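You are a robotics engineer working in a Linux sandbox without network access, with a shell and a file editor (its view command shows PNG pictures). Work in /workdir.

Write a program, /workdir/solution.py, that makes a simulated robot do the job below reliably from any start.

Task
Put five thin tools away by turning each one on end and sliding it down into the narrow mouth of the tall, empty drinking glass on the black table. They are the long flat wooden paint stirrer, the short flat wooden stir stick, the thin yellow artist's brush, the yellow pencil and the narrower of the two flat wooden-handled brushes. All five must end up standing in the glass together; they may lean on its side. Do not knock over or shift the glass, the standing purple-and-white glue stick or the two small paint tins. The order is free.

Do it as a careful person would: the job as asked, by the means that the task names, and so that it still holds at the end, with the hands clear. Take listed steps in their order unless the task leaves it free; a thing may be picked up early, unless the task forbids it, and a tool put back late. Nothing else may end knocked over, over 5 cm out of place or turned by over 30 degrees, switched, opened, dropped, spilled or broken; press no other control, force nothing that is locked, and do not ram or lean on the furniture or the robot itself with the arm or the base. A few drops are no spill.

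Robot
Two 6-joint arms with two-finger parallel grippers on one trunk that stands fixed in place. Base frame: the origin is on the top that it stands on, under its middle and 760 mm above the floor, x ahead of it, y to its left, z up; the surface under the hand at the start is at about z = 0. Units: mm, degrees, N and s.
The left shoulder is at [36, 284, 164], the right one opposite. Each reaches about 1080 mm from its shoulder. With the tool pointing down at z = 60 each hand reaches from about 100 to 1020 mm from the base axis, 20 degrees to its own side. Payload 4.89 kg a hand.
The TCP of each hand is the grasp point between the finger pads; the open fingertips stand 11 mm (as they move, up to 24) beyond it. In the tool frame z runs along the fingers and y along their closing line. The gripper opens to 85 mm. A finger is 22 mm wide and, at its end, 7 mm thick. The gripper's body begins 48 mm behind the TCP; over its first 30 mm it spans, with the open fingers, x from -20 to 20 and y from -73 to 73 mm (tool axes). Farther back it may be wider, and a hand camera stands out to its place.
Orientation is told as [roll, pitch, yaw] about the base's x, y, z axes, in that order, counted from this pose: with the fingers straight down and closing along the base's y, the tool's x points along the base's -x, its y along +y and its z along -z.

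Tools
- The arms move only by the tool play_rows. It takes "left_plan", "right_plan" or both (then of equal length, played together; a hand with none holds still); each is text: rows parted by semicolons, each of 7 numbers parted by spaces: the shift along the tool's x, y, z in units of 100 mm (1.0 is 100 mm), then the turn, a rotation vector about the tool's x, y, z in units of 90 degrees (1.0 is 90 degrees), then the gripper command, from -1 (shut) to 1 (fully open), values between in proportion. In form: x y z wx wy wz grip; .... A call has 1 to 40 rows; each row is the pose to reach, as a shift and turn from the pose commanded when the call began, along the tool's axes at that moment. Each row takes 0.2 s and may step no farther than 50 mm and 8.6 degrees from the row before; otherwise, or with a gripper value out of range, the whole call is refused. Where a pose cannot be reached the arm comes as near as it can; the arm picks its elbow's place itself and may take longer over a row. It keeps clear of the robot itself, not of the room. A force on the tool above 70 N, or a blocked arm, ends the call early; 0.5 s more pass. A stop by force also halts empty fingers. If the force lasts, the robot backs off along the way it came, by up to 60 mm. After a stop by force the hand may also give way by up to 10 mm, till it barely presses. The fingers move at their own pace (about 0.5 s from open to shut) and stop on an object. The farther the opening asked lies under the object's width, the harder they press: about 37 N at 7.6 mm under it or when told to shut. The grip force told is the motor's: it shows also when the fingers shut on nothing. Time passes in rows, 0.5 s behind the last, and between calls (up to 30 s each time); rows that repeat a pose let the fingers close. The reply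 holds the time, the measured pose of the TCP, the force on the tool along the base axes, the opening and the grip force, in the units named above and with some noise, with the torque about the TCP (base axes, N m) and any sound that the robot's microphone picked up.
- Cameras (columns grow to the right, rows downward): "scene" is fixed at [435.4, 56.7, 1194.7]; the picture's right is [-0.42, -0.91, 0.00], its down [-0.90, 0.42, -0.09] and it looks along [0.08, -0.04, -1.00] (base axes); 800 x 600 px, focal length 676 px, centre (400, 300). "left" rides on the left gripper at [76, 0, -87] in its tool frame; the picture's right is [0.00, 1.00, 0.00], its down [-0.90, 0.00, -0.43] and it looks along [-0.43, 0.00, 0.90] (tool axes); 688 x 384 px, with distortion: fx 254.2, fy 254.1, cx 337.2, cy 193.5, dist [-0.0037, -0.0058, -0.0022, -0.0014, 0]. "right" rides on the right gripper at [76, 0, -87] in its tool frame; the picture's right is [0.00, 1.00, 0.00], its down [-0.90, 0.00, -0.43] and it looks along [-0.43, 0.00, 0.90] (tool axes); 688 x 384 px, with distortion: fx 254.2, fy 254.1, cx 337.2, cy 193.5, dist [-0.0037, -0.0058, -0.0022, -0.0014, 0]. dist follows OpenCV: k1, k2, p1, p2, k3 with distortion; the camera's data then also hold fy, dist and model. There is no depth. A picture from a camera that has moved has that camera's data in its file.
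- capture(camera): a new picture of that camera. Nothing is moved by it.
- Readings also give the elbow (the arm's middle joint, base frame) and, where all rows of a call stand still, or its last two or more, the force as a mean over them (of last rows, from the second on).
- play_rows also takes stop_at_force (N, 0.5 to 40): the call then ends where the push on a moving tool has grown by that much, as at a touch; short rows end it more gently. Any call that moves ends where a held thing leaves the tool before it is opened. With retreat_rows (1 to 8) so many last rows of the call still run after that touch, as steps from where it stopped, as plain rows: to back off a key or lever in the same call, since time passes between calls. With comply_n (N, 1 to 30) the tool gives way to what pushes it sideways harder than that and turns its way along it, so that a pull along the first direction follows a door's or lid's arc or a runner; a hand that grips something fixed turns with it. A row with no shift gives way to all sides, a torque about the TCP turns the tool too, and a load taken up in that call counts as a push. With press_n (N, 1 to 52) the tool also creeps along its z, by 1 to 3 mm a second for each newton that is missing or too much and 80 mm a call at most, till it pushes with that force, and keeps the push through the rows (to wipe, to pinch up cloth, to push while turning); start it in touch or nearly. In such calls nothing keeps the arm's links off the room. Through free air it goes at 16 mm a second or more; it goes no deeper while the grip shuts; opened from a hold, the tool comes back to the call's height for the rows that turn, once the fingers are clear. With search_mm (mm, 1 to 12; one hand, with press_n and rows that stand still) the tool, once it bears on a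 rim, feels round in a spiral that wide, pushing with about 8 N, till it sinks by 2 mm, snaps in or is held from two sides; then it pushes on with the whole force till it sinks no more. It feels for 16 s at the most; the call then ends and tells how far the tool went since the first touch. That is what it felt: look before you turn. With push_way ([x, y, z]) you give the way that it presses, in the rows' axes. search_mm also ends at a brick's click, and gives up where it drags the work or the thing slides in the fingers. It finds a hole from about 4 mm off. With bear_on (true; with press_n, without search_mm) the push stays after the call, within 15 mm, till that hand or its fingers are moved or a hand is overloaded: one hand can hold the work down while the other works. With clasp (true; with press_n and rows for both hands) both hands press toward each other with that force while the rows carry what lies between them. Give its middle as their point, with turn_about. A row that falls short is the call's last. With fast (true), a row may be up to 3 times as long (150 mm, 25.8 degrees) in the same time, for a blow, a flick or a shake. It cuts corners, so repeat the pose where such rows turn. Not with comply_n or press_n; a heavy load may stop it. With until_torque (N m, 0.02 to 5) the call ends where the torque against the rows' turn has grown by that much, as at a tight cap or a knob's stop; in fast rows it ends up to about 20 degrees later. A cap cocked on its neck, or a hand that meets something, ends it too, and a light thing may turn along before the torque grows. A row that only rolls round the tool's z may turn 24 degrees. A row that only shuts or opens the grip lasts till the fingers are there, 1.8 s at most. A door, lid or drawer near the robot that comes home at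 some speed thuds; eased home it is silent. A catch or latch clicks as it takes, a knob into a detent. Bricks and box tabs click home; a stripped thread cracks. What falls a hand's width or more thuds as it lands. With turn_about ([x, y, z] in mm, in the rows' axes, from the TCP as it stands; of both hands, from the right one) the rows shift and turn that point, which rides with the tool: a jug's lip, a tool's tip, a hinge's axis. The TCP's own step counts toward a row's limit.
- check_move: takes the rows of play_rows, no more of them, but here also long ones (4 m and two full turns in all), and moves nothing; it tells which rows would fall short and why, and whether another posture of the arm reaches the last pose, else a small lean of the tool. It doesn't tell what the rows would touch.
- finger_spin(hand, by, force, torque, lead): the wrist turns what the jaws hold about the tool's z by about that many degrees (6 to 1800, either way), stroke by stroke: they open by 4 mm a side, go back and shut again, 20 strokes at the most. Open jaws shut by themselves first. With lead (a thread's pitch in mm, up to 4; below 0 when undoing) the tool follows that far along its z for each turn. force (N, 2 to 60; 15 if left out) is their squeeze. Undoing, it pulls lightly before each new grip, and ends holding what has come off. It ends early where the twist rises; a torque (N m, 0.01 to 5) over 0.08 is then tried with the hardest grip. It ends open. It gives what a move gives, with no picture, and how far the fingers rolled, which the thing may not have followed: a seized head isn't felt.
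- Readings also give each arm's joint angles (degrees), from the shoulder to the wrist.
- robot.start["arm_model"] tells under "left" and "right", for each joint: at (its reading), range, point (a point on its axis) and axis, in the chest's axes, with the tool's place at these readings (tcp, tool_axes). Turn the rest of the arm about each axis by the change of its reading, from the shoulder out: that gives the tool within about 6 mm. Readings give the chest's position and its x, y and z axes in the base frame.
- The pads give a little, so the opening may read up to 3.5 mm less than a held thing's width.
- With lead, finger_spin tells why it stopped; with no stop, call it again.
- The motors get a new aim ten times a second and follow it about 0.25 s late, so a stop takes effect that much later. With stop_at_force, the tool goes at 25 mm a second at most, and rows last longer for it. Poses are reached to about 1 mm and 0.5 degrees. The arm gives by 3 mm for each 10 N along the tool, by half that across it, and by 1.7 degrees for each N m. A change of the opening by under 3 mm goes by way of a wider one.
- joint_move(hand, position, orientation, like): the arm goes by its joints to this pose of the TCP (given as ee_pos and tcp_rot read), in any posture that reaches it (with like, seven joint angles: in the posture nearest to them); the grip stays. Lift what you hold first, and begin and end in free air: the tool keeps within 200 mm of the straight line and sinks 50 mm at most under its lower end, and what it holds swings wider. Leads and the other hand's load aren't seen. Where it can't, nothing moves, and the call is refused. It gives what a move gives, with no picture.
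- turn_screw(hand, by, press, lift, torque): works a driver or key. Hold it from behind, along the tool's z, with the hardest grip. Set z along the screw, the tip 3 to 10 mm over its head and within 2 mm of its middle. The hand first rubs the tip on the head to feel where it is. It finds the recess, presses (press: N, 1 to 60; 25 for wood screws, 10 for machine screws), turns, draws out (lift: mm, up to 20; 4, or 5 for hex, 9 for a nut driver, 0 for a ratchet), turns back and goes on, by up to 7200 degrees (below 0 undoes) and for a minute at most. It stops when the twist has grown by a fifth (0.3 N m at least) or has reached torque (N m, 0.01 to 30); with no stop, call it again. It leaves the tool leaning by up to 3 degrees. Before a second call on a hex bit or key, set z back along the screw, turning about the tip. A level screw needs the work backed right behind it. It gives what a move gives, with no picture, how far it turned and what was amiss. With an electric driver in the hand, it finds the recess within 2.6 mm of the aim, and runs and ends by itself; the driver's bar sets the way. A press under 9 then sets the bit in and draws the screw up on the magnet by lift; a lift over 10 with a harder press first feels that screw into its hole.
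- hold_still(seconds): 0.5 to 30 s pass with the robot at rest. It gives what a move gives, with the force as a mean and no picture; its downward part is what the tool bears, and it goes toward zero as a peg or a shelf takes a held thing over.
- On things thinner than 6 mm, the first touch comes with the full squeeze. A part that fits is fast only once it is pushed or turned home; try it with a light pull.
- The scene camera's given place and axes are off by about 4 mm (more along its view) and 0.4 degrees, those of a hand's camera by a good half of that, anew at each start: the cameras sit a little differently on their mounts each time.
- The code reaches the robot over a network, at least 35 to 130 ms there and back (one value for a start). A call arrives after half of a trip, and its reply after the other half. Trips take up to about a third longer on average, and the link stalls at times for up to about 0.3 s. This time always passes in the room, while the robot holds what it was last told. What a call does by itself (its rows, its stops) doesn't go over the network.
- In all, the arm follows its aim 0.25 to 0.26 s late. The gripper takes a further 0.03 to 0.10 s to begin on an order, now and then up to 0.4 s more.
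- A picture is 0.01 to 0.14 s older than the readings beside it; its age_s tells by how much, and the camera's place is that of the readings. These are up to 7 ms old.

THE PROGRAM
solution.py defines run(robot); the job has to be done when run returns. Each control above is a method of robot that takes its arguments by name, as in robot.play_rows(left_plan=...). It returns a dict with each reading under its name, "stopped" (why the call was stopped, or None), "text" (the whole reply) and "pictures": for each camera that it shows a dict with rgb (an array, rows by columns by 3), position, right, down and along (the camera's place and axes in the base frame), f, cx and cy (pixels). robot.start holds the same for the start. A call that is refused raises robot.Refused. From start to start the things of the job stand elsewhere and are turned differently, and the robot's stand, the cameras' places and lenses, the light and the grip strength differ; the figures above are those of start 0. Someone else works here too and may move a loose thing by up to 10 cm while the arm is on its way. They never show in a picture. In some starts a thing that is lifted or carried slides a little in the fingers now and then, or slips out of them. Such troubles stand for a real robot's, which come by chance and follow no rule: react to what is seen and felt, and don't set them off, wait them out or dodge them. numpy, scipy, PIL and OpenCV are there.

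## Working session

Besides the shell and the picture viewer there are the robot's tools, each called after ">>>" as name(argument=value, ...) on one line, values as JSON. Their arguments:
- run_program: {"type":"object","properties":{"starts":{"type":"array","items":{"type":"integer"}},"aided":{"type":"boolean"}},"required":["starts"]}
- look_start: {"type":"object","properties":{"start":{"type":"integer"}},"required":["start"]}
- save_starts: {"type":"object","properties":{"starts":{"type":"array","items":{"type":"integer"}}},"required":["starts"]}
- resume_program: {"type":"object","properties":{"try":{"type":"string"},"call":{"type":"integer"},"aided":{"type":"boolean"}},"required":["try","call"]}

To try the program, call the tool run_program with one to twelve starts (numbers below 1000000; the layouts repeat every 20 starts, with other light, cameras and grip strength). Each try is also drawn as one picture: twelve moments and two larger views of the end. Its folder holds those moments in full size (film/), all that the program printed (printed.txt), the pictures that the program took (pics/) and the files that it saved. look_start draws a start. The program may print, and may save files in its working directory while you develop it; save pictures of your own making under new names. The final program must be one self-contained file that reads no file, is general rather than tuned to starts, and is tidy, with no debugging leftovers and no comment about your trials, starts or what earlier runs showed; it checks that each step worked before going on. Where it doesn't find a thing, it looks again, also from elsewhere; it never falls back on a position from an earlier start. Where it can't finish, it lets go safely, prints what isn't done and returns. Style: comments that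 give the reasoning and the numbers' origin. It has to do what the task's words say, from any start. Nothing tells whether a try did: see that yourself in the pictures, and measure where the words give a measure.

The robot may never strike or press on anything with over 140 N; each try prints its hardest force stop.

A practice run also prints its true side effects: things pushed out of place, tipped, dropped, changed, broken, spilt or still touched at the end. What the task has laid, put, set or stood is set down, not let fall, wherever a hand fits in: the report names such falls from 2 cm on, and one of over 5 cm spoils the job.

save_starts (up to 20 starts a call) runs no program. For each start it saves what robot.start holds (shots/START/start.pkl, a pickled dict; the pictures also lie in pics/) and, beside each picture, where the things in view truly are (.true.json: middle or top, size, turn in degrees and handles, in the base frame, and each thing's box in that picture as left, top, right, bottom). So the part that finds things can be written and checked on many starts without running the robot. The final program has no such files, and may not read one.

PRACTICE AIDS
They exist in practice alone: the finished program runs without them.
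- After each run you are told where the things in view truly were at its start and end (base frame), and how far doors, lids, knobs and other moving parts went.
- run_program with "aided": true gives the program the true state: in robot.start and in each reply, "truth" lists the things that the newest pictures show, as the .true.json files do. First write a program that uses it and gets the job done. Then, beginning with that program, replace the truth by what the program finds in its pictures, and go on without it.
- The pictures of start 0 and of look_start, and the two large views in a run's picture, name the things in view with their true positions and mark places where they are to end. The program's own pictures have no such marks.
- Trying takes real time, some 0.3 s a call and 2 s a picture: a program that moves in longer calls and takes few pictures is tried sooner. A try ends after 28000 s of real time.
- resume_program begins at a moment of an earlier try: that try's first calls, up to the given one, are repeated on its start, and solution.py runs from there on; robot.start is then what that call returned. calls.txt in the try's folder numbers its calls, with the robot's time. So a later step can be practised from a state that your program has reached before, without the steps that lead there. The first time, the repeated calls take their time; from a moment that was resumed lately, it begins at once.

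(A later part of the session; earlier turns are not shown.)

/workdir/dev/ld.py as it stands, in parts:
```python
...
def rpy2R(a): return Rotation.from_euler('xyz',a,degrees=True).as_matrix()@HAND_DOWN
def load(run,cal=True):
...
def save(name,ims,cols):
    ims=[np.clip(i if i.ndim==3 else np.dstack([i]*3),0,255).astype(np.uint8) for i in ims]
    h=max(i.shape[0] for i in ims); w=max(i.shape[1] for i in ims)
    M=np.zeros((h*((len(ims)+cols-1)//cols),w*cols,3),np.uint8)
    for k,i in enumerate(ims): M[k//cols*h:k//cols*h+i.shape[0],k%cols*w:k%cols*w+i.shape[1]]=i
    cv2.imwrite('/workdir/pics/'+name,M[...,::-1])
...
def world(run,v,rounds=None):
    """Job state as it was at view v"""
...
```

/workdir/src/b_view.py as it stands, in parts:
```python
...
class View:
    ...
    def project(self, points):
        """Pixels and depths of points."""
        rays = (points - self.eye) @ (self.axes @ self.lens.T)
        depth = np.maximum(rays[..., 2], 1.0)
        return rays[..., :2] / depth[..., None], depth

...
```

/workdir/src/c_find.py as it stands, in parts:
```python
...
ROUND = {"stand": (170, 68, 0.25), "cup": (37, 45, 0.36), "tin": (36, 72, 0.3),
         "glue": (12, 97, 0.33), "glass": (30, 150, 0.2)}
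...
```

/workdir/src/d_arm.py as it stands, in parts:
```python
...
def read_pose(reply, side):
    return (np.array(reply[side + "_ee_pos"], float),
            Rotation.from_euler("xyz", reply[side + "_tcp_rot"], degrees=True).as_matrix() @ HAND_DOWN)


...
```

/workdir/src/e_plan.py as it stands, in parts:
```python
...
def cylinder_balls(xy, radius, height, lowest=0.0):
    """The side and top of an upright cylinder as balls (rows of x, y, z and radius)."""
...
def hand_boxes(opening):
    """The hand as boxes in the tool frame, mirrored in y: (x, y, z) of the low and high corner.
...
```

```bash
cd /workdir && sed -n 88,130p runs/007_start15/log.txt | cut -c1-260; echo ....; sed -n 455,502p runs/007_start15/log.txt | cut -c1-220; echo; sed -n 228,262p runs/007_start5/log.txt | cut -c1-220; ls runs/007_start15 | grep -v pkl; ls runs
```

```text
 217.9    . 65 l swing<travel<look_at<examine<take 16 [672.5, -32.6, 231.6] [-13.5, 5.8, -146.4] 85.2 [0.0, -0.6, 0.3] 
 221.5    . 67 l swing<travel<look_at<examine<take 12 [556.8, 89.7, 214.8] [27.4, 10.7, -139.5] 85.2 [-0.2, -0.9, -0.2] 
 221.5 close stir stick 0.7 roll 0 mid [637.1  11.7  -0.2] yaw -145.2 tilt -0.2  || true [637.0, 11.0, 1.0] -145.0 0
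 221.5 grasp False True 90 28 0.5 6 roll 0 cover 22.0 drop 133.0 (np.float64(45.15663992262212), np.float64(6.713625015814021))
 227.1    . 69 l swing<travel<take 13 [687.7, 42.4, 65.4] [-0.1, 0.1, -145.2] 29.9 [-0.1, -0.3, -0.3] 
 228.3    . 70 l line<take 2 [683.5, 45.5, 45.5] [-0.1, 0.1, -145.2] 29.9 [-0.5, -0.3, -0.3] 
 228.3 last look 0.44 0.41 [ 0.71  0.99 -0.    1.21  0.27 -0.  ]
 228.3 final lie mid [637.4  11.8   0.1] yaw -145.0 tilt 0.2  || true [637.0, 11.0, 1.0] -145.0 0
 231.0    . 72 l line<take 2 [684.7, 45.4, 32.0] [-0.1, 0.1, -145.2] 29.9 [0.6, 0.7, 0.9] 
 232.5    . 73 l line<settle<take 2 [684.4, 45.4, 32.4] [0.3, -0.2, -145.2] 29.9 [-0.6, 0.9, -0.4] 
 233.7    . 74 l line<settle<take 2 [685.3, 45.2, 32.6] [-0.1, 0.1, -145.2] 29.9 [0.2, 0.4, 0.7] 
 236.9    . 75 l feel<take 11 [684.1, 44.0, 23.7] [-0.1, 0.0, -144.7] 29.9 [0.8, -0.4, 0.0] stopped in row 11 (left hand): the force on the tool changed by as much as was asked; the commanded pose now l
 236.9 down True [ 1.26  0.43 -0.8 ] [ 0.8 -0.4  0. ]
 238.1    . 76 l line<take 2 [684.1, 45.2, 23.7] [-0.1, 0.0, -144.7] 29.9 [-0.2, 0.2, -0.5] 
 239.8    . 77 l grip<take 3 [684.1, 45.0, 25.5] [-0.1, 0.1, -144.7] 0.0 [0.5, 0.1, 3.8] 
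 239.8 shut 0.0 18.0 [0.5 0.1 3.8]
 241.9    . 78 l grip<take 3 [684.0, 44.9, 25.6] [-0.1, 0.0, -144.7] 30.0 [-0.7, 0.7, 0.0] 
 243.3    . 79 l line<take 3 [683.0, 45.7, 62.9] [0.3, -0.3, -145.2] 30.0 [1.0, 0.7, 0.4] 
 243.3 SETBACK the fingers did not close on it
 244.9    . 80 l line<recover 4 [685.5, 43.7, 123.5] [0.3, -0.2, -145.2] 30.0 [0.4, 0.3, 0.4] 
 244.9 ===== stir stick
 247.6    . 81 l swing<travel<look_at<examine<take 7 [670.5, -30.2, 232.7] [-13.7, 6.1, -146.5] 85.3 [0.0, -0.4, 0.2] 
 251.9    . 83 l swing<travel<look_at<examine<take 12 [558.8, 87.9, 212.4] [27.6, 10.4, -139.7] 85.3 [-0.3, -0.2, 0.0] 
 251.9 close stir stick 0.71 roll 0 mid [638.2  10.5   0.4] yaw -145.3 tilt -0.4  || true [637.0, 11.0, 1.0] -145.0 0
 251.9 grasp False True 90 28 0.5 6 roll 0 cover 22.0 drop 133.0 (np.float64(46.042772003471626), np.float64(7.573939292926806))
 258.1    . 85 l swing<travel<take 13 [686.7, 41.2, 63.8] [-0.2, 0.1, -145.6] 30.5 [0.6, -0.2, -0.3] 
 259.3    . 86 l line<take 2 [685.2, 43.9, 46.0] [0.1, -0.3, -145.1] 30.5 [-0.3, -0.1, 0.7] 
 259.3 last look 0.43 0.41 [0.03 0.68 0.   0.44 0.08 0.  ]
 259.3 final lie mid [638.2  10.6   0.6] yaw -145.1 tilt 0.2  || true [637.0, 11.0, 1.0] -145.0 0
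 261.0    . 88 l line<take 2 [686.4, 45.5, 32.4] [-0.1, 0.1, -145.1] 30.5 [-0.6, 0.1, -0.3] 
 262.3    . 89 l line<settle<take 2 [685.4, 44.2, 33.6] [-0.1, 0.1, -145.1] 30.5 [0.0, 0.2, -0.8] 
 263.5    . 90 l line<settle<take 2 [685.4, 43.3, 33.4] [-0.1, 0.1, -145.1] 30.5 [0.6, -0.4, -0.1] 
 264.7    . 91 l line<settle<take 2 [686.2, 44.3, 33.5] [-0.1, 0.1, -145.1] 30.5 [0.0, 0.1, 0.3] 
 265.9    . 92 l line<settle<take 2 [686.2, 43.0, 32.5] [-0.1, 0.1, -145.1] 30.5 [0.1, 0.2, 0.5] 
 268.6    . 93 l feel<take 11 [684.9, 44.7, 23.8] [0.3, -0.2, -145.1] 30.5 [0.6, 0.3, 0.1] stopped in row 10 (left hand): the force on the tool changed by as much as was asked; the commanded pose now l
 268.6 down True [ 0.2  -1.23 -0.7 ] [0.6 0.3 0.1]
 269.8    . 94 l line<take 2 [685.0, 44.7, 23.8] [0.4, -0.2, -145.1] 30.5 [-0.1, -0.5, -0.3] 
 271.3    . 95 l grip<take 3 [685.9, 45.5, 25.6] [0.4, -0.1, -145.1] 0.0 [0.3, -0.1, 2.9] 
 271.3 shut 0.0 18.0 [ 0.3 -0.1  2.9]
 272.9    . 96 l grip<take 3 [685.7, 45.4, 24.7] [0.4, -0.1, -145.1] 30.2 [-0.4, -0.1, 0.6] 
 274.3    . 97 l line<take 3 [684.9, 43.1, 65.1] [-0.1, 0.1, -145.1] 30.2 [0.7, -1.4, -1.2] 
 274.3 SETBACK the fingers did not close on it
 276.0    . 98 l line<recover 4 [685.9, 42.1, 124.2] [-0.1, 0.1, -145.1] 30.2 [-0.6, 0.1, -0.3] 
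....
 789.6 glass after [580.55  55.78] 0.5264260768890381
 789.6 newcomer paint stirrer 0.52 False mid [560.7  66.3 140.4] yaw 166.0 tilt 85.8  || true [561.0, 66.0, 139.0] -17.0 86
 789.6 standing narrow brush 0.31 0.18 True mid [562.   63.3 110.7] yaw 151.5 tilt 86.0  || true [594.0, 48.0, 111.0] -30.0 84
 789.6 standing artist's brush 0.39 0.37 False mid [578.4  35.8 101.6] yaw -54.4 tilt 82.2  || true [579.0, 37.0, 103.0] -50.0 83
 789.6 standing pencil 0.48 0.46 False mid [597.1  68.3  99. ] yaw -18.8 tilt 82.6  || true [598.0, 67.0, 100.0] 167.0 83
 789.6 ===== stir stick
 798.3    . 329 r swing<travel<park<take 23 [329.2, -470.2, 399.0] [0.1, 0.0, -0.1] 85.2 [-0.1, 0.7, -0.9] 
 805.0    . 330 l swing<travel<look_at<examine<take 29 [671.5, -32.3, 231.6] [-13.7, 5.8, -146.5] 85.2 [-0.4, 0.8, 0.5] 
 809.6    . 332 l swing<travel<look_at<examine<take 16 [529.2, 20.1, 212.2] [27.5, 10.6, -99.9] 85.2 [0.1, 0.2, 0.1] 
 809.6 close stir stick 0.53 roll -2 mid [635.8  14.3  -5.2] yaw -142.7 tilt 6.4  || true [637.0, 11.0, 1.0] -145.0 0
 816.2    . 334 l swing<travel<look_at<search<examine<take 26 [529.1, 8.5, 303.6] [0.4, -12.0, -0.1] 85.2 [0.2, 0.1, -0.8] 
 819.0    . 336 l swing<travel<look_at<search<examine<take 8 [642.6, -37.9, 239.8] [12.3, 7.1, 1.4] 85.2 [-0.2, -0.4, -0.4] 
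 822.1    . 338 l swing<travel<look_at<search<examine<take 10 [672.7, 104.7, 222.2] [-25.7, 13.8, -6.1] 85.2 [0.1, 0.8, -0.4] 
 827.5    . 340 l swing<travel<look_at<search<examine<take 21 [634.5, 13.5, 247.5] [0.1, 4.8, -80.2] 85.2 [0.3, 0.5, 0.2] 
 827.5 spot stir stick 0.65 False mid [636.6  12.    0.5] yaw 35.1 tilt 0.5  || true [637.0, 11.0, 1.0] -145.0 0
 835.5    . 342 l swing<travel<look_at<examine<take 20 [677.0, 72.4, 123.7] [-27.4, 10.7, -10.3] 85.2 [1.2, 1.1, -0.6] 
 839.4    . 344 l swing<travel<look_at<examine<take 14 [665.0, -33.9, 232.4] [13.5, 5.8, 36.4] 85.2 [-0.2, 1.0, -0.2] 
 839.4 close stir stick 0.63 roll 1 mid [639.   12.8   0.6] yaw 35.7 tilt -0.1  || true [637.0, 11.0, 1.0] -145.0 0
 839.4 SETBACK the fingers find no room to take it
 842.5    . 346 l line<recover 4 [665.1, -34.3, 291.4] [13.4, 5.8, 36.4] 85.2 [0.4, 0.1, 0.3] 
 842.5 ===== stir stick
 846.1    . 347 l swing<travel<look_at<examine<take 14 [675.8, 73.3, 124.8] [-27.3, 10.7, -9.6] 85.2 [0.1, 0.4, 0.0] 
 850.1    . 349 l swing<travel<look_at<examine<take 14 [668.8, -35.0, 232.5] [13.4, 6.1, 36.8] 85.2 [0.8, -0.5, -0.1] 
 850.1 close stir stick 0.67 roll 1 mid [637.3  12.5   2.3] yaw 34.8 tilt -1.8  || true [637.0, 11.0, 1.0] -145.0 0
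 850.1 SETBACK the fingers find no room to take it
 853.4    . 351 l line<recover 4 [668.9, -34.5, 293.3] [13.3, 6.1, 36.8] 85.2 [-0.3, -0.1, 0.4] 
 853.4 ===== stir stick
 857.0    . 352 l swing<travel<look_at<examine<take 14 [676.3, 71.9, 124.0] [-27.4, 10.7, -10.7] 85.2 [0.3, -0.6, 0.1] 
 861.0    . 354 l swing<travel<look_at<examine<take 14 [662.8, -34.5, 231.3] [13.7, 5.6, 36.4] 85.2 [0.1, -0.2, -0.5] 
 861.0 close stir stick 0.64 roll -2 mid [637.2  12.4   3.5] yaw 35.1 tilt -3.7  || true [637.0, 11.0, 1.0] -145.0 0
 861.0 grasp False True 60 94 1.7 6 roll 0 cover 6.3 drop 64.1 (np.float64(14.640907660352141), np.float64(4.231881128250434))
 868.0    . 356 l swing<travel<take 15 [660.0, 27.2, 67.0] [0.2, 33.8, 35.3] 30.0 [0.2, -0.5, 0.3] 
 869.2    . 357 l line<take 2 [656.8, 26.5, 46.9] [0.2, 33.8, 35.2] 30.0 [1.2, -0.4, 0.1] 
 869.2 last look 0.69 0.59 [ 1.29  0.9  -0.1   1.53  0.55 -0.1 ]
 869.2 final lie mid [637.3  12.4   1.2] yaw 34.9 tilt -1.5  || true [637.0, 11.0, 1.0] -145.0 0
 870.9    . 359 l line<take 2 [654.4, 24.6, 36.0] [-0.3, 30.2, 34.5] 30.0 [-0.7, -0.1, 0.1] 
 872.0    . 360 l line<settle<take 2 [655.6, 24.6, 36.0] [-0.3, 30.2, 34.5] 30.0 [-1.0, 0.0, -0.8] 
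 873.1    . 361 l line<settle<take 2 [655.7, 23.5, 35.9] [0.2, 29.9, 35.2] 30.0 [-0.3, 0.0, -0.1] 
 874.3    . 362 l line<settle<take 2 [655.0, 24.5, 35.4] [0.2, 29.9, 35.2] 30.0 [-0.5, -1.1, 0.6] 
 877.5    . 363 l feel<take 12 [655.6, 25.5, 25.8] [0.2, 29.9, 34.7] 30.0 [0.0, 0.9, 1.3] stopped in row 12 (left hand): the force on the tool changed by as much as was asked; the commanded pose now l
 877.5 down True [ 0.94  0.27 -0.98] [0.  0.9 1.3]
 878.6    . 364 l line<take 2 [655.6, 25.5, 25.8] [0.2, 29.9, 34.7] 30.0 [0.2, 0.4, 0.4] 
 880.5    . 365 l grip<take 3 [655.6, 25.9, 26.6] [-0.2, 30.1, 34.5] 18.0 [0.3, 0.6, 2.6] 
 880.5 shut 18.0 18.0 [0.3 0.6 2.6]
 881.9    . 366 l line<take 3 [655.6, 25.9, 78.1] [-0.4, 30.0, 34.5] 18.0 [-0.2, 0.2, -0.2] 
 881.9       TRUE wooden stir stick [636.0, 12.0, 53.0] -145.0 0 [51.0, 54.0]
 881.9 lifted 0.54 (0.72, 'mid [636.1  11.4  52.9] yaw 35.2 tilt 1.5  || true [636.0, 12.0, 53.0] -145.0 0')
 881.9 SETBACK there is no free place to lay it down

 464.7 grasp True True 76 158 3.4 6 roll 0 cover 14.5 drop 2.3 (np.float64(44.20033112921952), np.float64(3.2764193775120702))
 469.1    . 154 l swing<travel<take 6 [848.9, 185.4, 65.8] [0.0, 14.0, 10.3] 19.8 [0.1, -0.4, -0.3] 
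 470.3    . 155 l line<take 2 [848.4, 182.5, 49.5] [0.0, 14.0, 10.4] 19.8 [0.0, -0.3, 0.1] 
 470.3 last look 0.66 0.57 [ 1.59 -0.37  0.    1.62 -0.56  0.  ]
 470.3 final lie mid [781.8 170.9   5.9] yaw 10.4 tilt 1.4  || true [783.0, 171.0, 4.0] 10.0 0
 472.1    . 157 l line<take 2 [847.9, 184.0, 38.4] [0.0, 14.0, 10.4] 19.8 [0.4, -0.6, 0.5] 
 473.4    . 158 l line<settle<take 2 [848.4, 182.5, 38.2] [0.0, 14.0, 10.4] 19.8 [0.0, 1.1, 1.0] 
 474.6    . 159 l line<settle<take 2 [847.6, 182.8, 37.3] [0.0, 14.0, 10.4] 19.8 [-0.5, 1.2, -0.5] 
 475.7    . 160 l line<settle<take 2 [848.4, 182.9, 38.1] [0.0, 14.0, 10.4] 19.8 [-0.1, 0.9, 0.6] 
 479.0    . 161 l feel<take 15 [848.4, 183.0, 28.9] [0.0, 13.9, 10.4] 19.8 [0.0, -0.4, 0.6] stopped in row 12 (left hand): the force on the tool changed by as much as was asked; the commanded pose now l
 479.0 down True [ 0.49 -0.16  2.45] [ 0.  -0.4  0.6]
 480.2    . 162 l line<take 2 [847.5, 183.3, 28.7] [0.0, 14.0, 10.4] 19.8 [-0.1, 1.1, -0.2] 
 481.7    . 163 l grip<take 3 [847.8, 182.3, 33.3] [0.0, 14.0, 10.4] 0.0 [-0.4, 0.1, 0.7] stopped in row 3 (left hand): the held thing left the tool; the commanded pose is now the measured one
 481.7       TRUE pencil [783.0, 169.0, 4.0] 10.0 18 [-1.0, 9.0]
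 481.7 shut 0.0 7.8 [-0.4  0.1  0.7]
 483.7    . 164 l grip<take 3 [847.8, 182.2, 33.3] [0.0, 14.0, 10.4] 19.9 [-0.5, -0.1, -0.8] 
 483.7       TRUE pencil [785.0, 161.0, 4.0] 10.0 140 [-2.0, 9.0]
 485.1    . 165 l line<take 3 [847.3, 184.3, 66.7] [0.0, 13.9, 10.3] 19.9 [0.8, -0.7, 0.1] 
 485.1 SETBACK the fingers did not close on it
 486.8    . 166 l line<recover 4 [847.1, 185.0, 126.3] [0.0, 13.9, 10.4] 19.9 [-0.1, 0.2, 0.0] 
 486.8 ===== pencil
 489.6    . 167 l swing<travel<look_at<examine<take 7 [805.9, 228.7, 104.5] [-27.4, 10.5, 4.8] 85.4 [0.3, -0.2, 0.8] 
 493.4    . 169 l swing<travel<look_at<examine<take 11 [803.1, 139.0, 156.4] [13.2, 5.9, 12.3] 85.4 [0.4, 0.1, 0.7] 
 493.4 close pencil 0.62 roll 0 mid [783.7 161.2   5.8] yaw 10.3 tilt 0.5  || true [785.0, 161.0, 4.0] 10.0 140
 493.4 grasp True True 76 158 3.4 6 roll 0 cover 14.5 drop 2.3 (np.float64(38.786697575070676), np.float64(3.6530658976981414))
 496.1    . 171 l swing<travel<take 5 [848.4, 172.5, 66.2] [0.0, 14.0, 10.1] 19.4 [0.7, -0.1, -0.5] 
 497.3    . 172 l line<take 2 [849.5, 173.4, 48.5] [0.0, 14.0, 10.1] 19.4 [-0.6, 0.2, -0.6] 
 497.3 last look 0.66 0.55 [ 2.59 -0.35  0.    2.61 -0.49  0.  ]
 497.3 final lie mid [783.9 160.5   5.9] yaw 10.1 tilt 1.2  || true [785.0, 161.0, 4.0] 10.0 140
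 499.2    . 174 l line<take 2 [850.3, 172.8, 37.7] [0.0, 13.9, 10.1] 19.4 [0.0, -0.3, 0.3] 
 500.4    . 175 l line<settle<take 2 [850.3, 172.8, 37.8] [0.0, 13.9, 10.1] 19.4 [0.5, 0.7, 0.2] 
 503.8    . 176 l feel<take 14 [850.3, 172.9, 28.7] [0.1, 13.7, 10.1] 19.4 [1.1, -0.6, 0.8] stopped in row 13 (left hand): the force on the tool changed by as much as was asked; the commanded pose now l
 503.8 down True [0.42 0.53 2.25] [ 1.1 -0.6  0.8]
 504.9    . 177 l line<take 2 [850.6, 172.9, 29.2] [0.3, 14.1, 10.1] 19.4 [0.6, -0.2, 2.3] 
 506.6    . 178 l grip<take 3 [850.7, 172.9, 29.1] [0.3, 14.1, 10.1] 6.8 [0.2, -0.4, -0.3] 
calls.txt
film
film.png
log.txt
pics
printed.txt
solution.py
002_start0
003_start0
004_start1
004_start3
004_start5
004_start8
005_start0
005_start1
006_start1
006_start2
006_start3
006_start4
006_start5
006_start6
007_start10
007_start11
007_start12
007_start13
007_start14
007_start15
007_start16
007_start17
007_start5
007_start7
007_start8
007_start9
```

```bash
cd /workdir && cat dev/ld.py dev/pk.py dev/ed.py build.py
```

```text
import glob,pickle,sys,time
for f in sorted(glob.glob('/workdir/src/[a-f]_*.py')): exec(compile(open(f).read(),f,'exec'))
np.set_printoptions(suppress=True,precision=2,linewidth=200)
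def rpy2R(a): return Rotation.from_euler('xyz',a,degrees=True).as_matrix()@HAND_DOWN
def load(run,cal=True):
    M={'left':Mount(),'right':Mount()}; V=[]
    for f in sorted(glob.glob(run+'/[0-9]*.pkl'),key=lambda f:int(f.split('/')[-1].split('_')[0])):
        r=pickle.load(open(f,'rb')); h,c=list(r['pictures'].items())[0]
        if h=='scene': continue
        s=r['state']; v=View(c,(np.array(s[h+'_ee_pos']),rpy2R(s[h+'_tcp_rot'])),s[h+'_opening'],M[h])
        v.tag=f.split('/')[-1][:-4]; v.hand=h; v.truth={t['name']:t for t in r.get('truth',[])}; V.append(v)
    import os
    if cal:
        if os.path.exists('/workdir/cache/'+run.split('/')[-1]+'.npy'):
            for m,e in zip(M.values(),np.load('/workdir/cache/'+run.split('/')[-1]+'.npy')): m.adjust(e)
        else:
            t=time.time(); n=calibrate([v for v in V if 'survey' in v.tag][:16],list(M.values())); print('cal',n,[m.error for m in M.values()],time.time()-t)
            try: np.save('/workdir/cache/'+run.split('/')[-1]+'.npy',[m.error for m in M.values()])
            except OSError: pass
    return V
def save(name,ims,cols):
    ims=[np.clip(i if i.ndim==3 else np.dstack([i]*3),0,255).astype(np.uint8) for i in ims]
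    h=max(i.shape[0] for i in ims); w=max(i.shape[1] for i in ims)
    M=np.zeros((h*((len(ims)+cols-1)//cols),w*cols,3),np.uint8)
    for k,i in enumerate(ims): M[k//cols*h:k//cols*h+i.shape[0],k%cols*w:k%cols*w+i.shape[1]]=i
    cv2.imwrite('/workdir/pics/'+name,M[...,::-1])
LOG=print
DESC=lambda t,l: describe(t,l)
TN={STICK:'wooden stir stick',PADDLE:'wooden paint paddle',PENCIL:'pencil',ARTIST_BRUSH:'yellow artist brush',NARROW_BRUSH:'narrow chip brush'}
def describe(tool,lie): return f'mid {lie.at(tool.length/2).round(1)} yaw {bearing(lie.axis):.1f} tilt {np.degrees(np.arcsin(lie.axis[2])):.1f}'
def draw(v,tool,lie,im,sc=1,col=(0,255,0)):
    for s,sd in zip(tool.stations,tool.sides):
        q=(v.project(lie.at(s)+lie.across*sd*tool.half_width(s))[0]+.5)*sc-.5; cv2.circle(im,(int(q[0]),int(q[1])),1,col,-1)
BY={t.name:t for t in list(SLOTS)+[WIDE_BRUSH]}
def know(run,v):
    k=pickle.load(open(run+'/'+v.tag+'.pkl','rb'))['know']
    un=lambda d:{n:((BY[n] if b else BY[n].upended),Lie(f,a,c)) for n,(b,f,a,c) in d.items()}
    return dict(k,inside=un(k['inside']),lying=un(k['lying']),held=un(k['held']))
def tru(vs,name):
    for v in vs[::-1]:
        t=v.truth.get(TN[BY[name]])
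        if t: return f"|| {t['centre']} {t['yaw']} {t['tilt']}"
class FakeRobot:
    def __init__(s,n):
        s.start=pickle.load(open(f'/workdir/shots/{n%20}/start.pkl','rb'))
def world(run,v,rounds=None):
    """Job state as it was at view v"""
    n=int(run.split('start')[-1]); job=Job(FakeRobot(n)); k=know(run,v)
    st=pickle.load(open(run+'/'+v.tag+'.pkl','rb'))['state']
    for a in job.room.arms: a._note(st)
    job.room.glass=k['glass']; job.room.lying=k['lying']; job.room.inside=k['inside']
    job.hand.held=list(k['held'].values())[0] if k['held'] else None
    line=[l for l in open(run+'/log.txt') if ' round {' in l][0]
    job.room.round=eval(line.split(' round ')[1].replace('array','np.array'))
    return job
import sys,pickle,glob,cv2,numpy as np
# pk.py out cols scale run n[:crop] ...
out,cols,sc,run=sys.argv[1],int(sys.argv[2]),float(sys.argv[3]),sys.argv[4]
ims=[]
for a in sys.argv[5:]:
    n,*c=a.split(':'); f=glob.glob(f'{run}/{int(n):03d}_*.pkl')[0]
    im=list(pickle.load(open(f,'rb'))['pictures'].values())[0]['rgb']
    if c: x0,y0,x1,y1=map(int,c[0].split(',')); im=im[y0:y1,x0:x1]
    im=cv2.resize(im,None,fx=sc,fy=sc,interpolation=cv2.INTER_CUBIC); cv2.putText(im,f.split('/')[-1],(3,12),0,.45,(0,255,0)); ims.append(im)
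h=max(i.shape[0] for i in ims); w=max(i.shape[1] for i in ims)
M=np.zeros((h*((len(ims)+cols-1)//cols),w*cols,3),np.uint8)
for k,i in enumerate(ims): M[k//cols*h:k//cols*h+i.shape[0],k%cols*w:k%cols*w+i.shape[1]]=i
cv2.imwrite(out,M[...,::-1])
def sub(path, old, new):
    path='/workdir/src/'+path
    s=open(path).read(); assert s.count(old)==1,(path,old[:60],s.count(old)); open(path,'w').write(s.replace(old,new))
def cut(path, a, b, new):
    path='/workdir/src/'+path
    s=open(path).read(); assert s.count(a)==1,(path,a,s.count(a)); i=s.index(a); j=s.index(b,i) if b else len(s); open(path,'w').write(s[:i]+new+s[j:])
A,B,C,D,E,F='a_geom.py b_view.py c_find.py d_arm.py e_plan.py f_job.py'.split()
import glob,sys,re
s=''.join(open(f).read() for f in sorted(glob.glob('/workdir/src/[a-f]_*.py')))
if len(sys.argv)>1 and sys.argv[1]=='final':
    s=''.join(l for l in s.splitlines(True) if not l.rstrip().endswith('#D'))
else:
    s+=open('/workdir/dev/foot.py').read()
    for extra in sys.argv[1:]: s+=open(extra).read()
compile(s,'solution.py','exec')
open('/workdir/solution.py','w').write(s); print(len(s.splitlines()),'lines')
```

```bash
cd /workdir && python3 dev/pk.py pics/a.png 2 1.3 runs/007_start5 156 173 && grep " round " runs/007_start13/log.txt; grep " glass \[" runs/007_start13/log.txt; tail -3 runs/007_start13/calls.txt; python3 - <<'E'
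import pickle
s=pickle.load(open('shots/13/start.pkl','rb'))
print(s['arm_model']['left']); print(s.keys())
E
```

```text
   0.0       TRUE round display stand [604.0, -166.0, 34.0] -90.0 0 [0.0, 68.0]
  66.1 round {'stand': [array([ 606., -164.])], 'cup': [array([586., 370.]), array([686., 400.]), array([586., 470.]), array([686., 520.]), array([588., 568.])], 'tin': [array([830.,  50.]), array([500., 230.])], 'glue': [array([964.,  96.])], 'glass': [array([532., 426.]), array([614.,  76.]), array([530., 498.]), array([ 406., -466.]), array([534., 282.])]}
   0.0       TRUE tall glass [613.0, 76.0, 75.0] 130.0 0 [0.0, 150.0]
 163.4 glass [533.73 426.38] 0.0657418891787529
 174.0 glass [614.28  76.87] 0.5691530704498291
62 278.3 s play_rows
63 279.9 s play_rows
64 285.9 s play_rows
{'at': [11.82, -9.18, 0.0, 80.55, 71.39, 89.98, 11.81], 'range': [[-170.0, 170.0], [-95.0, 112.0], [0.0, 0.0], [2.0, 164.0], [-66.0, 273.0], [-170.0, 170.0], [-175.0, 175.0]], 'point': [[60.0, 420.0, 0.0], [31.7, 284.9, 0.0], [31.7, 284.9, 0.0], [-7.8, 427.0, 419.6], [355.8, 351.0, 544.8], [329.8, 226.7, 544.8], [427.7, 206.1, 444.8]], 'axis': [[0.0, 0.0, -1.0], [0.2048, 0.9788, 0.0], [0.0, 0.0, 0.0], [0.2048, 0.9788, 0.0], [-0.2048, -0.9788, 0.0], [0.9788, -0.2048, 0.0002], [-0.0002, 0.0004, 1.0]], 'slides': [False, False, False, False, False, False, False], 'tcp': [427.7, 206.1, 302.8], 'tool_axes': [[-1.0, 0.0002, -0.0002], [0.0002, 1.0, -0.0004], [0.0002, -0.0004, -1.0]]}
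dict_keys(['stopped', 'text', 't', 'left_ee_pos', 'left_tcp_rot', 'left_ft_force', 'left_moment', 'left_opening', 'left_finger_force', 'left_joint angles', 'left_elbow', 'right_ee_pos', 'right_tcp_rot', 'right_ft_force', 'right_moment', 'right_opening', 'right_finger_force', 'right_joint angles', 'right_elbow', 'chest position', 'chest axes', 'pictures', 'arm_model'])
```

View /workdir/pics/a.png

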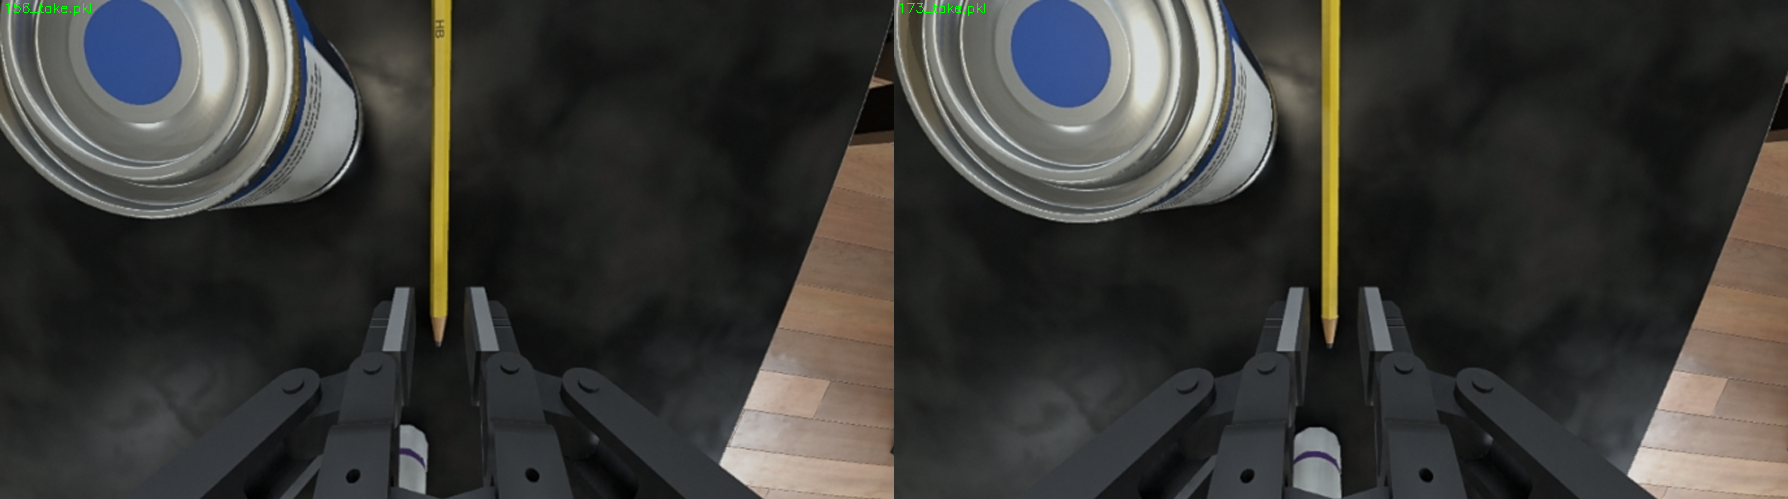

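View /workdir/runs/007_start13/film.png

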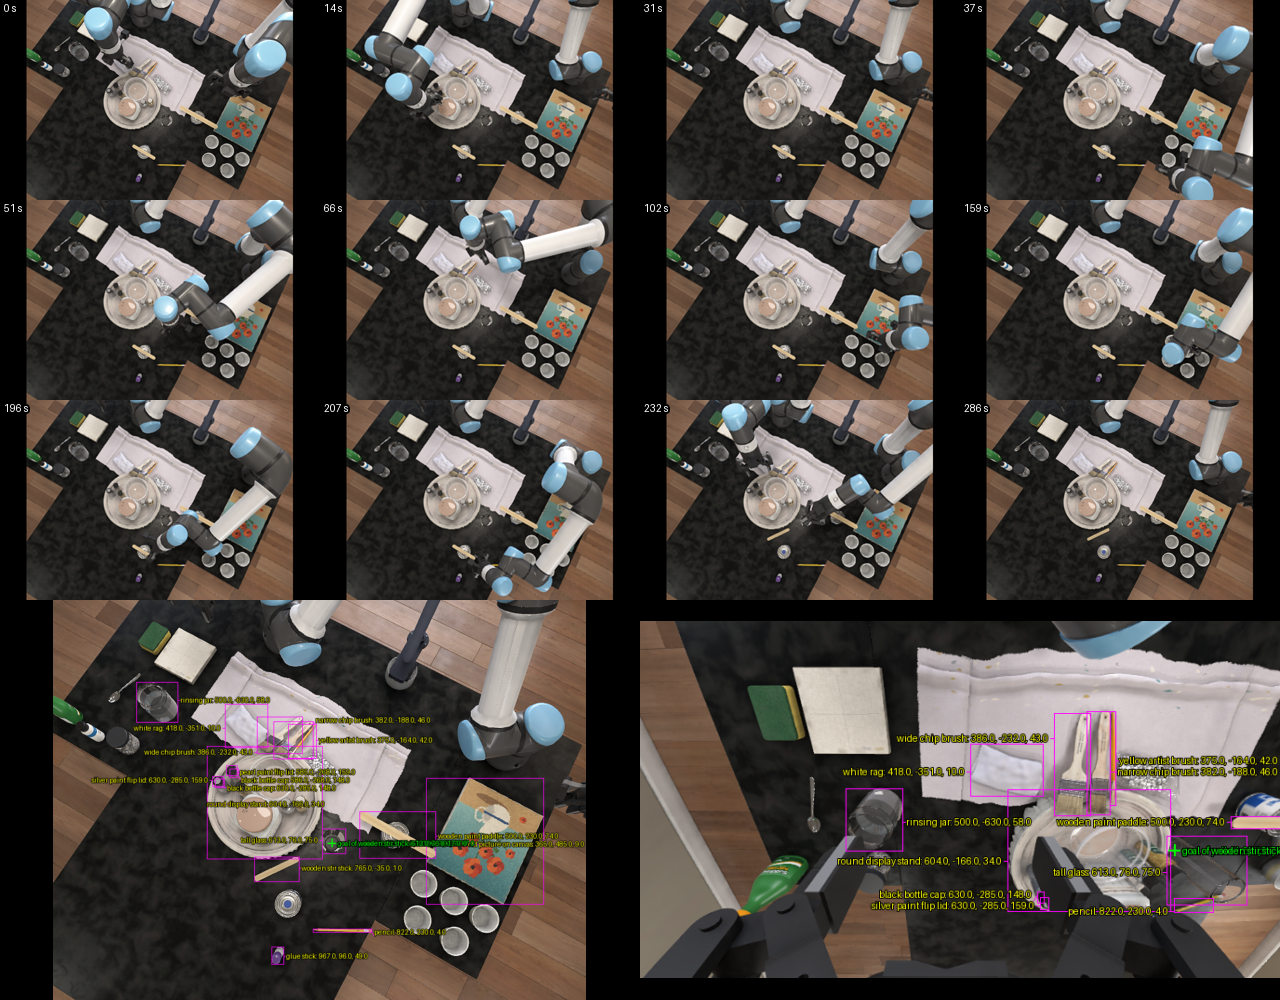

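```bash
cd /workdir && grep -i "TRUE glue\|TRUE tin\|TRUE pencil" runs/007_start5/log.txt | head; grep " round {" runs/007_start5/log.txt; cat > dev/t1.py <<'E'
exec(open('/workdir/dev/ld.py').read())
run='/workdir/runs/007_start5'
V=load(run,cal=False); v=[v for v in V if v.tag.startswith('173')][0]
job=world(run,v)
pose=(np.array([850.3,172.9,28.7]),rpy2R([0.1,13.7,10.1]))
for kind in ('tin','glue'):
  for xy in job.room.round[kind]:
    b=cylinder_balls(xy,ROUND[kind][0],ROUND[kind][1])
    boxes=hand_boxes(19.4); local=(b[:,None,:3]-pose[0])@pose[1]; local[...,1]=abs(local[...,1])
    ap=np.linalg.norm(np.maximum(np.maximum(boxes[:,0]-local,local-boxes[:,1]),0),axis=2)-b[:,3:]
    print(kind,xy,ap.min(0), (np.r_[xy,ROUND[kind][1]]-pose[0])@pose[1])
E
python3 dev/t1.py; grep -h "down True" runs/00[67]*/log.txt | awk '{print}' | cut -c1-80 | head -40
```

```text
   0.0       TRUE pencil [783.0, 171.0, 4.0] 10.0 0 [0.0, 8.0]
   0.0       TRUE glue stick [931.0, 179.0, 49.0] 122.0 0 [0.0, 97.0]
  33.9       TRUE tin0 [450.0, 280.0, 36.0] -90.0 0 [0.0, 72.0]
  36.8       TRUE tin1 [780.0, 100.0, 36.0] -90.0 0 [0.0, 72.0]
  36.8       TRUE glue cup [635.0, 570.0, 22.0] -90.0 0 [0.0, 45.0]
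 481.7       TRUE pencil [783.0, 169.0, 4.0] 10.0 18 [-1.0, 9.0]
 483.7       TRUE pencil [785.0, 161.0, 4.0] 10.0 140 [-2.0, 9.0]
 507.9       TRUE pencil [786.0, 161.0, 55.0] 10.0 144 [49.0, 60.0]
 515.0       TRUE pencil [583.0, 287.0, 320.0] 27.0 90 [233.0, 406.0]
 525.7       TRUE pencil [584.0, 287.0, 306.0] 21.0 90 [220.0, 392.0]
  65.8 round {'stand': [array([ 558., -116.])], 'cup': [array([636., 450.]), array([536., 420.]), array([538., 520.]), array([638., 568.])], 'tin': [array([780., 100.]), array([450., 280.])], 'glue': [array([930., 180.])], 'glass': [array([562., 266.]), array([500., 314.]), array([ 374., -438.])]}
tin [780. 100.] [42.49 41.19 28.08 33.22 41.68 45.68] [ 89.92 -59.4  -22.75]
tin [450. 280.] [357.03 356.18 342.29 341.69 336.95 294.94] [374.89 175.56  47.13]
glue [930. 180.] [61.85 55.36 37.9  28.33  6.33 91.33] [-61.27  -6.84 -85.25]
 194.7 down True [-0.76  0.7   0.95] [-0.8  0.4  0.1]
 239.6 down True [ 0.11  0.6  -0.95] [0.1 0.6 0.4]
 376.7 down True [ 0.3  -0.66 -0.35] [0.  0.4 0.1]
 297.9 down True [-0.38 -0.42 -0.3 ] [-0.6  0.3  0.3]
 330.2 down True [-0.   -0.39 -0.45] [0.3 1.3 0.1]
 497.7 down True [ 0.56 -0.52 -1.15] [ 0.7 -0.1  1.1]
 230.1 down True [ 0.11  0.65 -1.25] [-0.5  0.4  0.6]
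 374.9 down True [ 1.26  0.63 -0.45] [-0.3  0.7  0.2]
 238.8 down True [ 0.1   0.89 -1.05] [-1.   0.2  0.8]
 379.8 down True [ 0.11 -0.36 -0.15] [ 0.1  0.1 -0.1]
 220.2 down True [ 0.18  0.43 -1.25] [0.9 0.5 1.1]
 350.7 down True [-0.25 -0.06 -0.55] [ 1.2  0.1 -0.2]
 271.7 down True [ 0.71  0.61 -1.25] [-0.9  0.3  1.5]
 464.4 down True [ 0.22 -0.88 -0.15] [0.5 0.1 1.2]
 236.9 down True [ 1.26  0.43 -0.8 ] [ 0.8 -0.4  0. ]
 268.6 down True [ 0.2  -1.23 -0.7 ] [0.6 0.3 0.1]
 350.8 down True [-0.12  0.21 -1.05] [-0.2 -0.4  0.5]
 496.6 down True [ 0.47  0.51 -0.35] [-1.  -0.6 -0.6]
 555.0 down True [ 0.67  0.21 -0.3 ] [0.1 0.3 0.1]
 588.1 down True [ 0.36 -0.39 -0.55] [0.1 0.1 0.2]
 743.8 down True [-0.34  0.39 -1.65] [-0.7 -0.3 -0.2]
 877.5 down True [ 0.94  0.27 -0.98] [0.  0.9 1.3]
 294.7 down True [ 0.33 -0.61 -1.15] [-0.3  0.1  1.2]
 466.2 down True [-0.11  0.12 -0.25] [-0.7  0.6  0.7]
 289.9 down True [-1.17 -0.57 -1.15] [-0.9 -0.6 -0.1]
 439.9 down True [ 0.25 -0.17 -0.25] [-0.9 -0.2  1.2]
 304.0 down True [ 0.21  0.59 -0.25] [0.4 0.1 1.4]
 479.0 down True [ 0.49 -0.16  2.45] [ 0.  -0.4  0.6]
 503.8 down True [0.42 0.53 2.25] [ 1.1 -0.6  0.8]
 274.6 down True [ 0.71 -0.79 -1.35] [-0.1 -0.1  0.6]
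 451.6 down True [ 0.28  0.28 -0.25] [-0.5  0.2  1.2]
 264.6 down True [-1.16  1.09 -1.15] [-0.5 -1.4  0.9]
 426.7 down True [-0.57  0.09 -0.65] [-0.6 -0.9  0.6]
```

```bash
cd /workdir && cat > dev/t2.py <<'E'
exec(open('/workdir/dev/ld.py').read())
run='/workdir/runs/007_start5'
V=load(run); ims=[]
for v in [v for v in V if 'measure_hold' in v.tag and v.hand=='right'][2:4]:
    st=pickle.load(open(run+'/'+v.tag+'.pkl','rb'))['state']
    pose=read_pose(st,'left'); sc=2.2
    im=cv2.resize(np.clip(v.rgb**.7*5.5,0,255),None,fx=sc,fy=sc,interpolation=cv2.INTER_CUBIC)
    for x in range(-80,81,20):
        for z in range(-180,21,20):
            q=(v.project(pose[0]+pose[1]@np.array([x,0,z]))[0]+.5)*sc
            cv2.circle(im,(int(q[0]),int(q[1])),2,(255,0,0) if x==0 or z==0 else (0,255,0),-1)
    ims.append(im[:600,:1100])
save('a.png',ims,1)
E
python3 dev/t2.py
```

```text
cal None [array([ 0.68, -1.13,  1.71,  0.38,  0.61,  0.  ]), array([ 2.68, -0.2 , -3.01,  0.55, -0.7 ,  0.61])] 2.3727972507476807
```

View /workdir/pics/a.png

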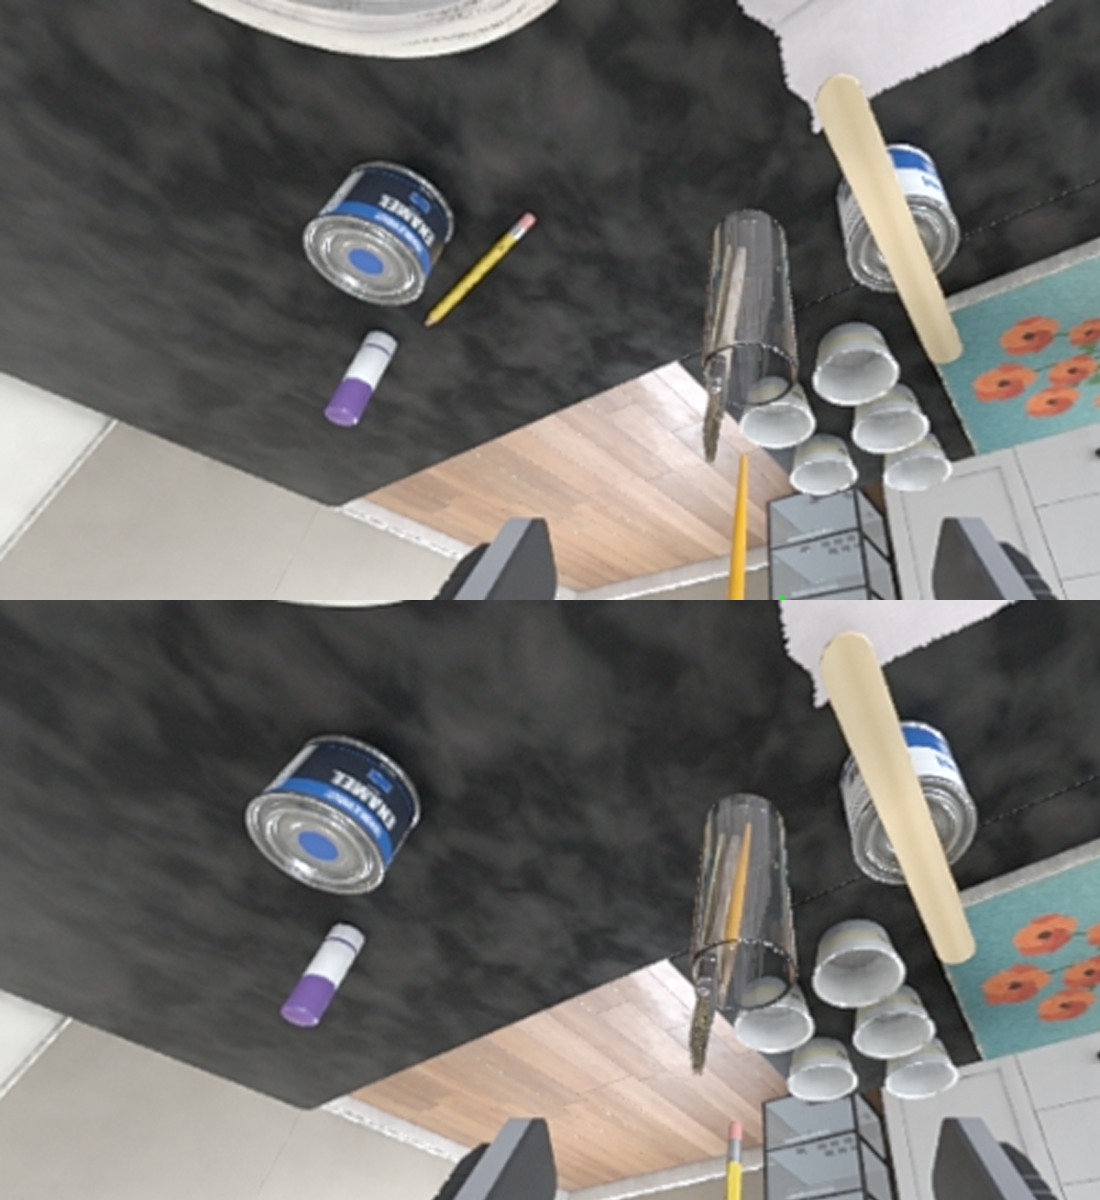

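```bash
cd /workdir && cat > dev/t2.py <<'E'
exec(open('/workdir/dev/ld.py').read())
run='/workdir/runs/007_start5'
V=load(run); ims=[]
for v in [v for v in V if 'look_into' in v.tag and v.hand=='right'][1:2]+[v for v in V if 'measure_hold' in v.tag and v.hand=='right'][0:1]:
    st=pickle.load(open(run+'/'+v.tag+'.pkl','rb'))['state']
    pose=read_pose(st,'left'); sc=3
    im=cv2.resize(np.clip(v.rgb**.6*9.5,0,255),None,fx=sc,fy=sc,interpolation=cv2.INTER_CUBIC)
    for x in range(-80,81,20):
        for z in range(-180,21,20):
            q=(v.project(pose[0]+pose[1]@np.array([x,0,z]))[0]+.5)*sc
            cv2.circle(im,(int(q[0]),int(q[1])),2,(255,0,0) if x==0 or z==0 else (0,255,0),-1)
    ims.append(im[-560:,-1200:])
save('a.png',ims,1)
E
python3 dev/t2.py
```

```text
(no output)
```

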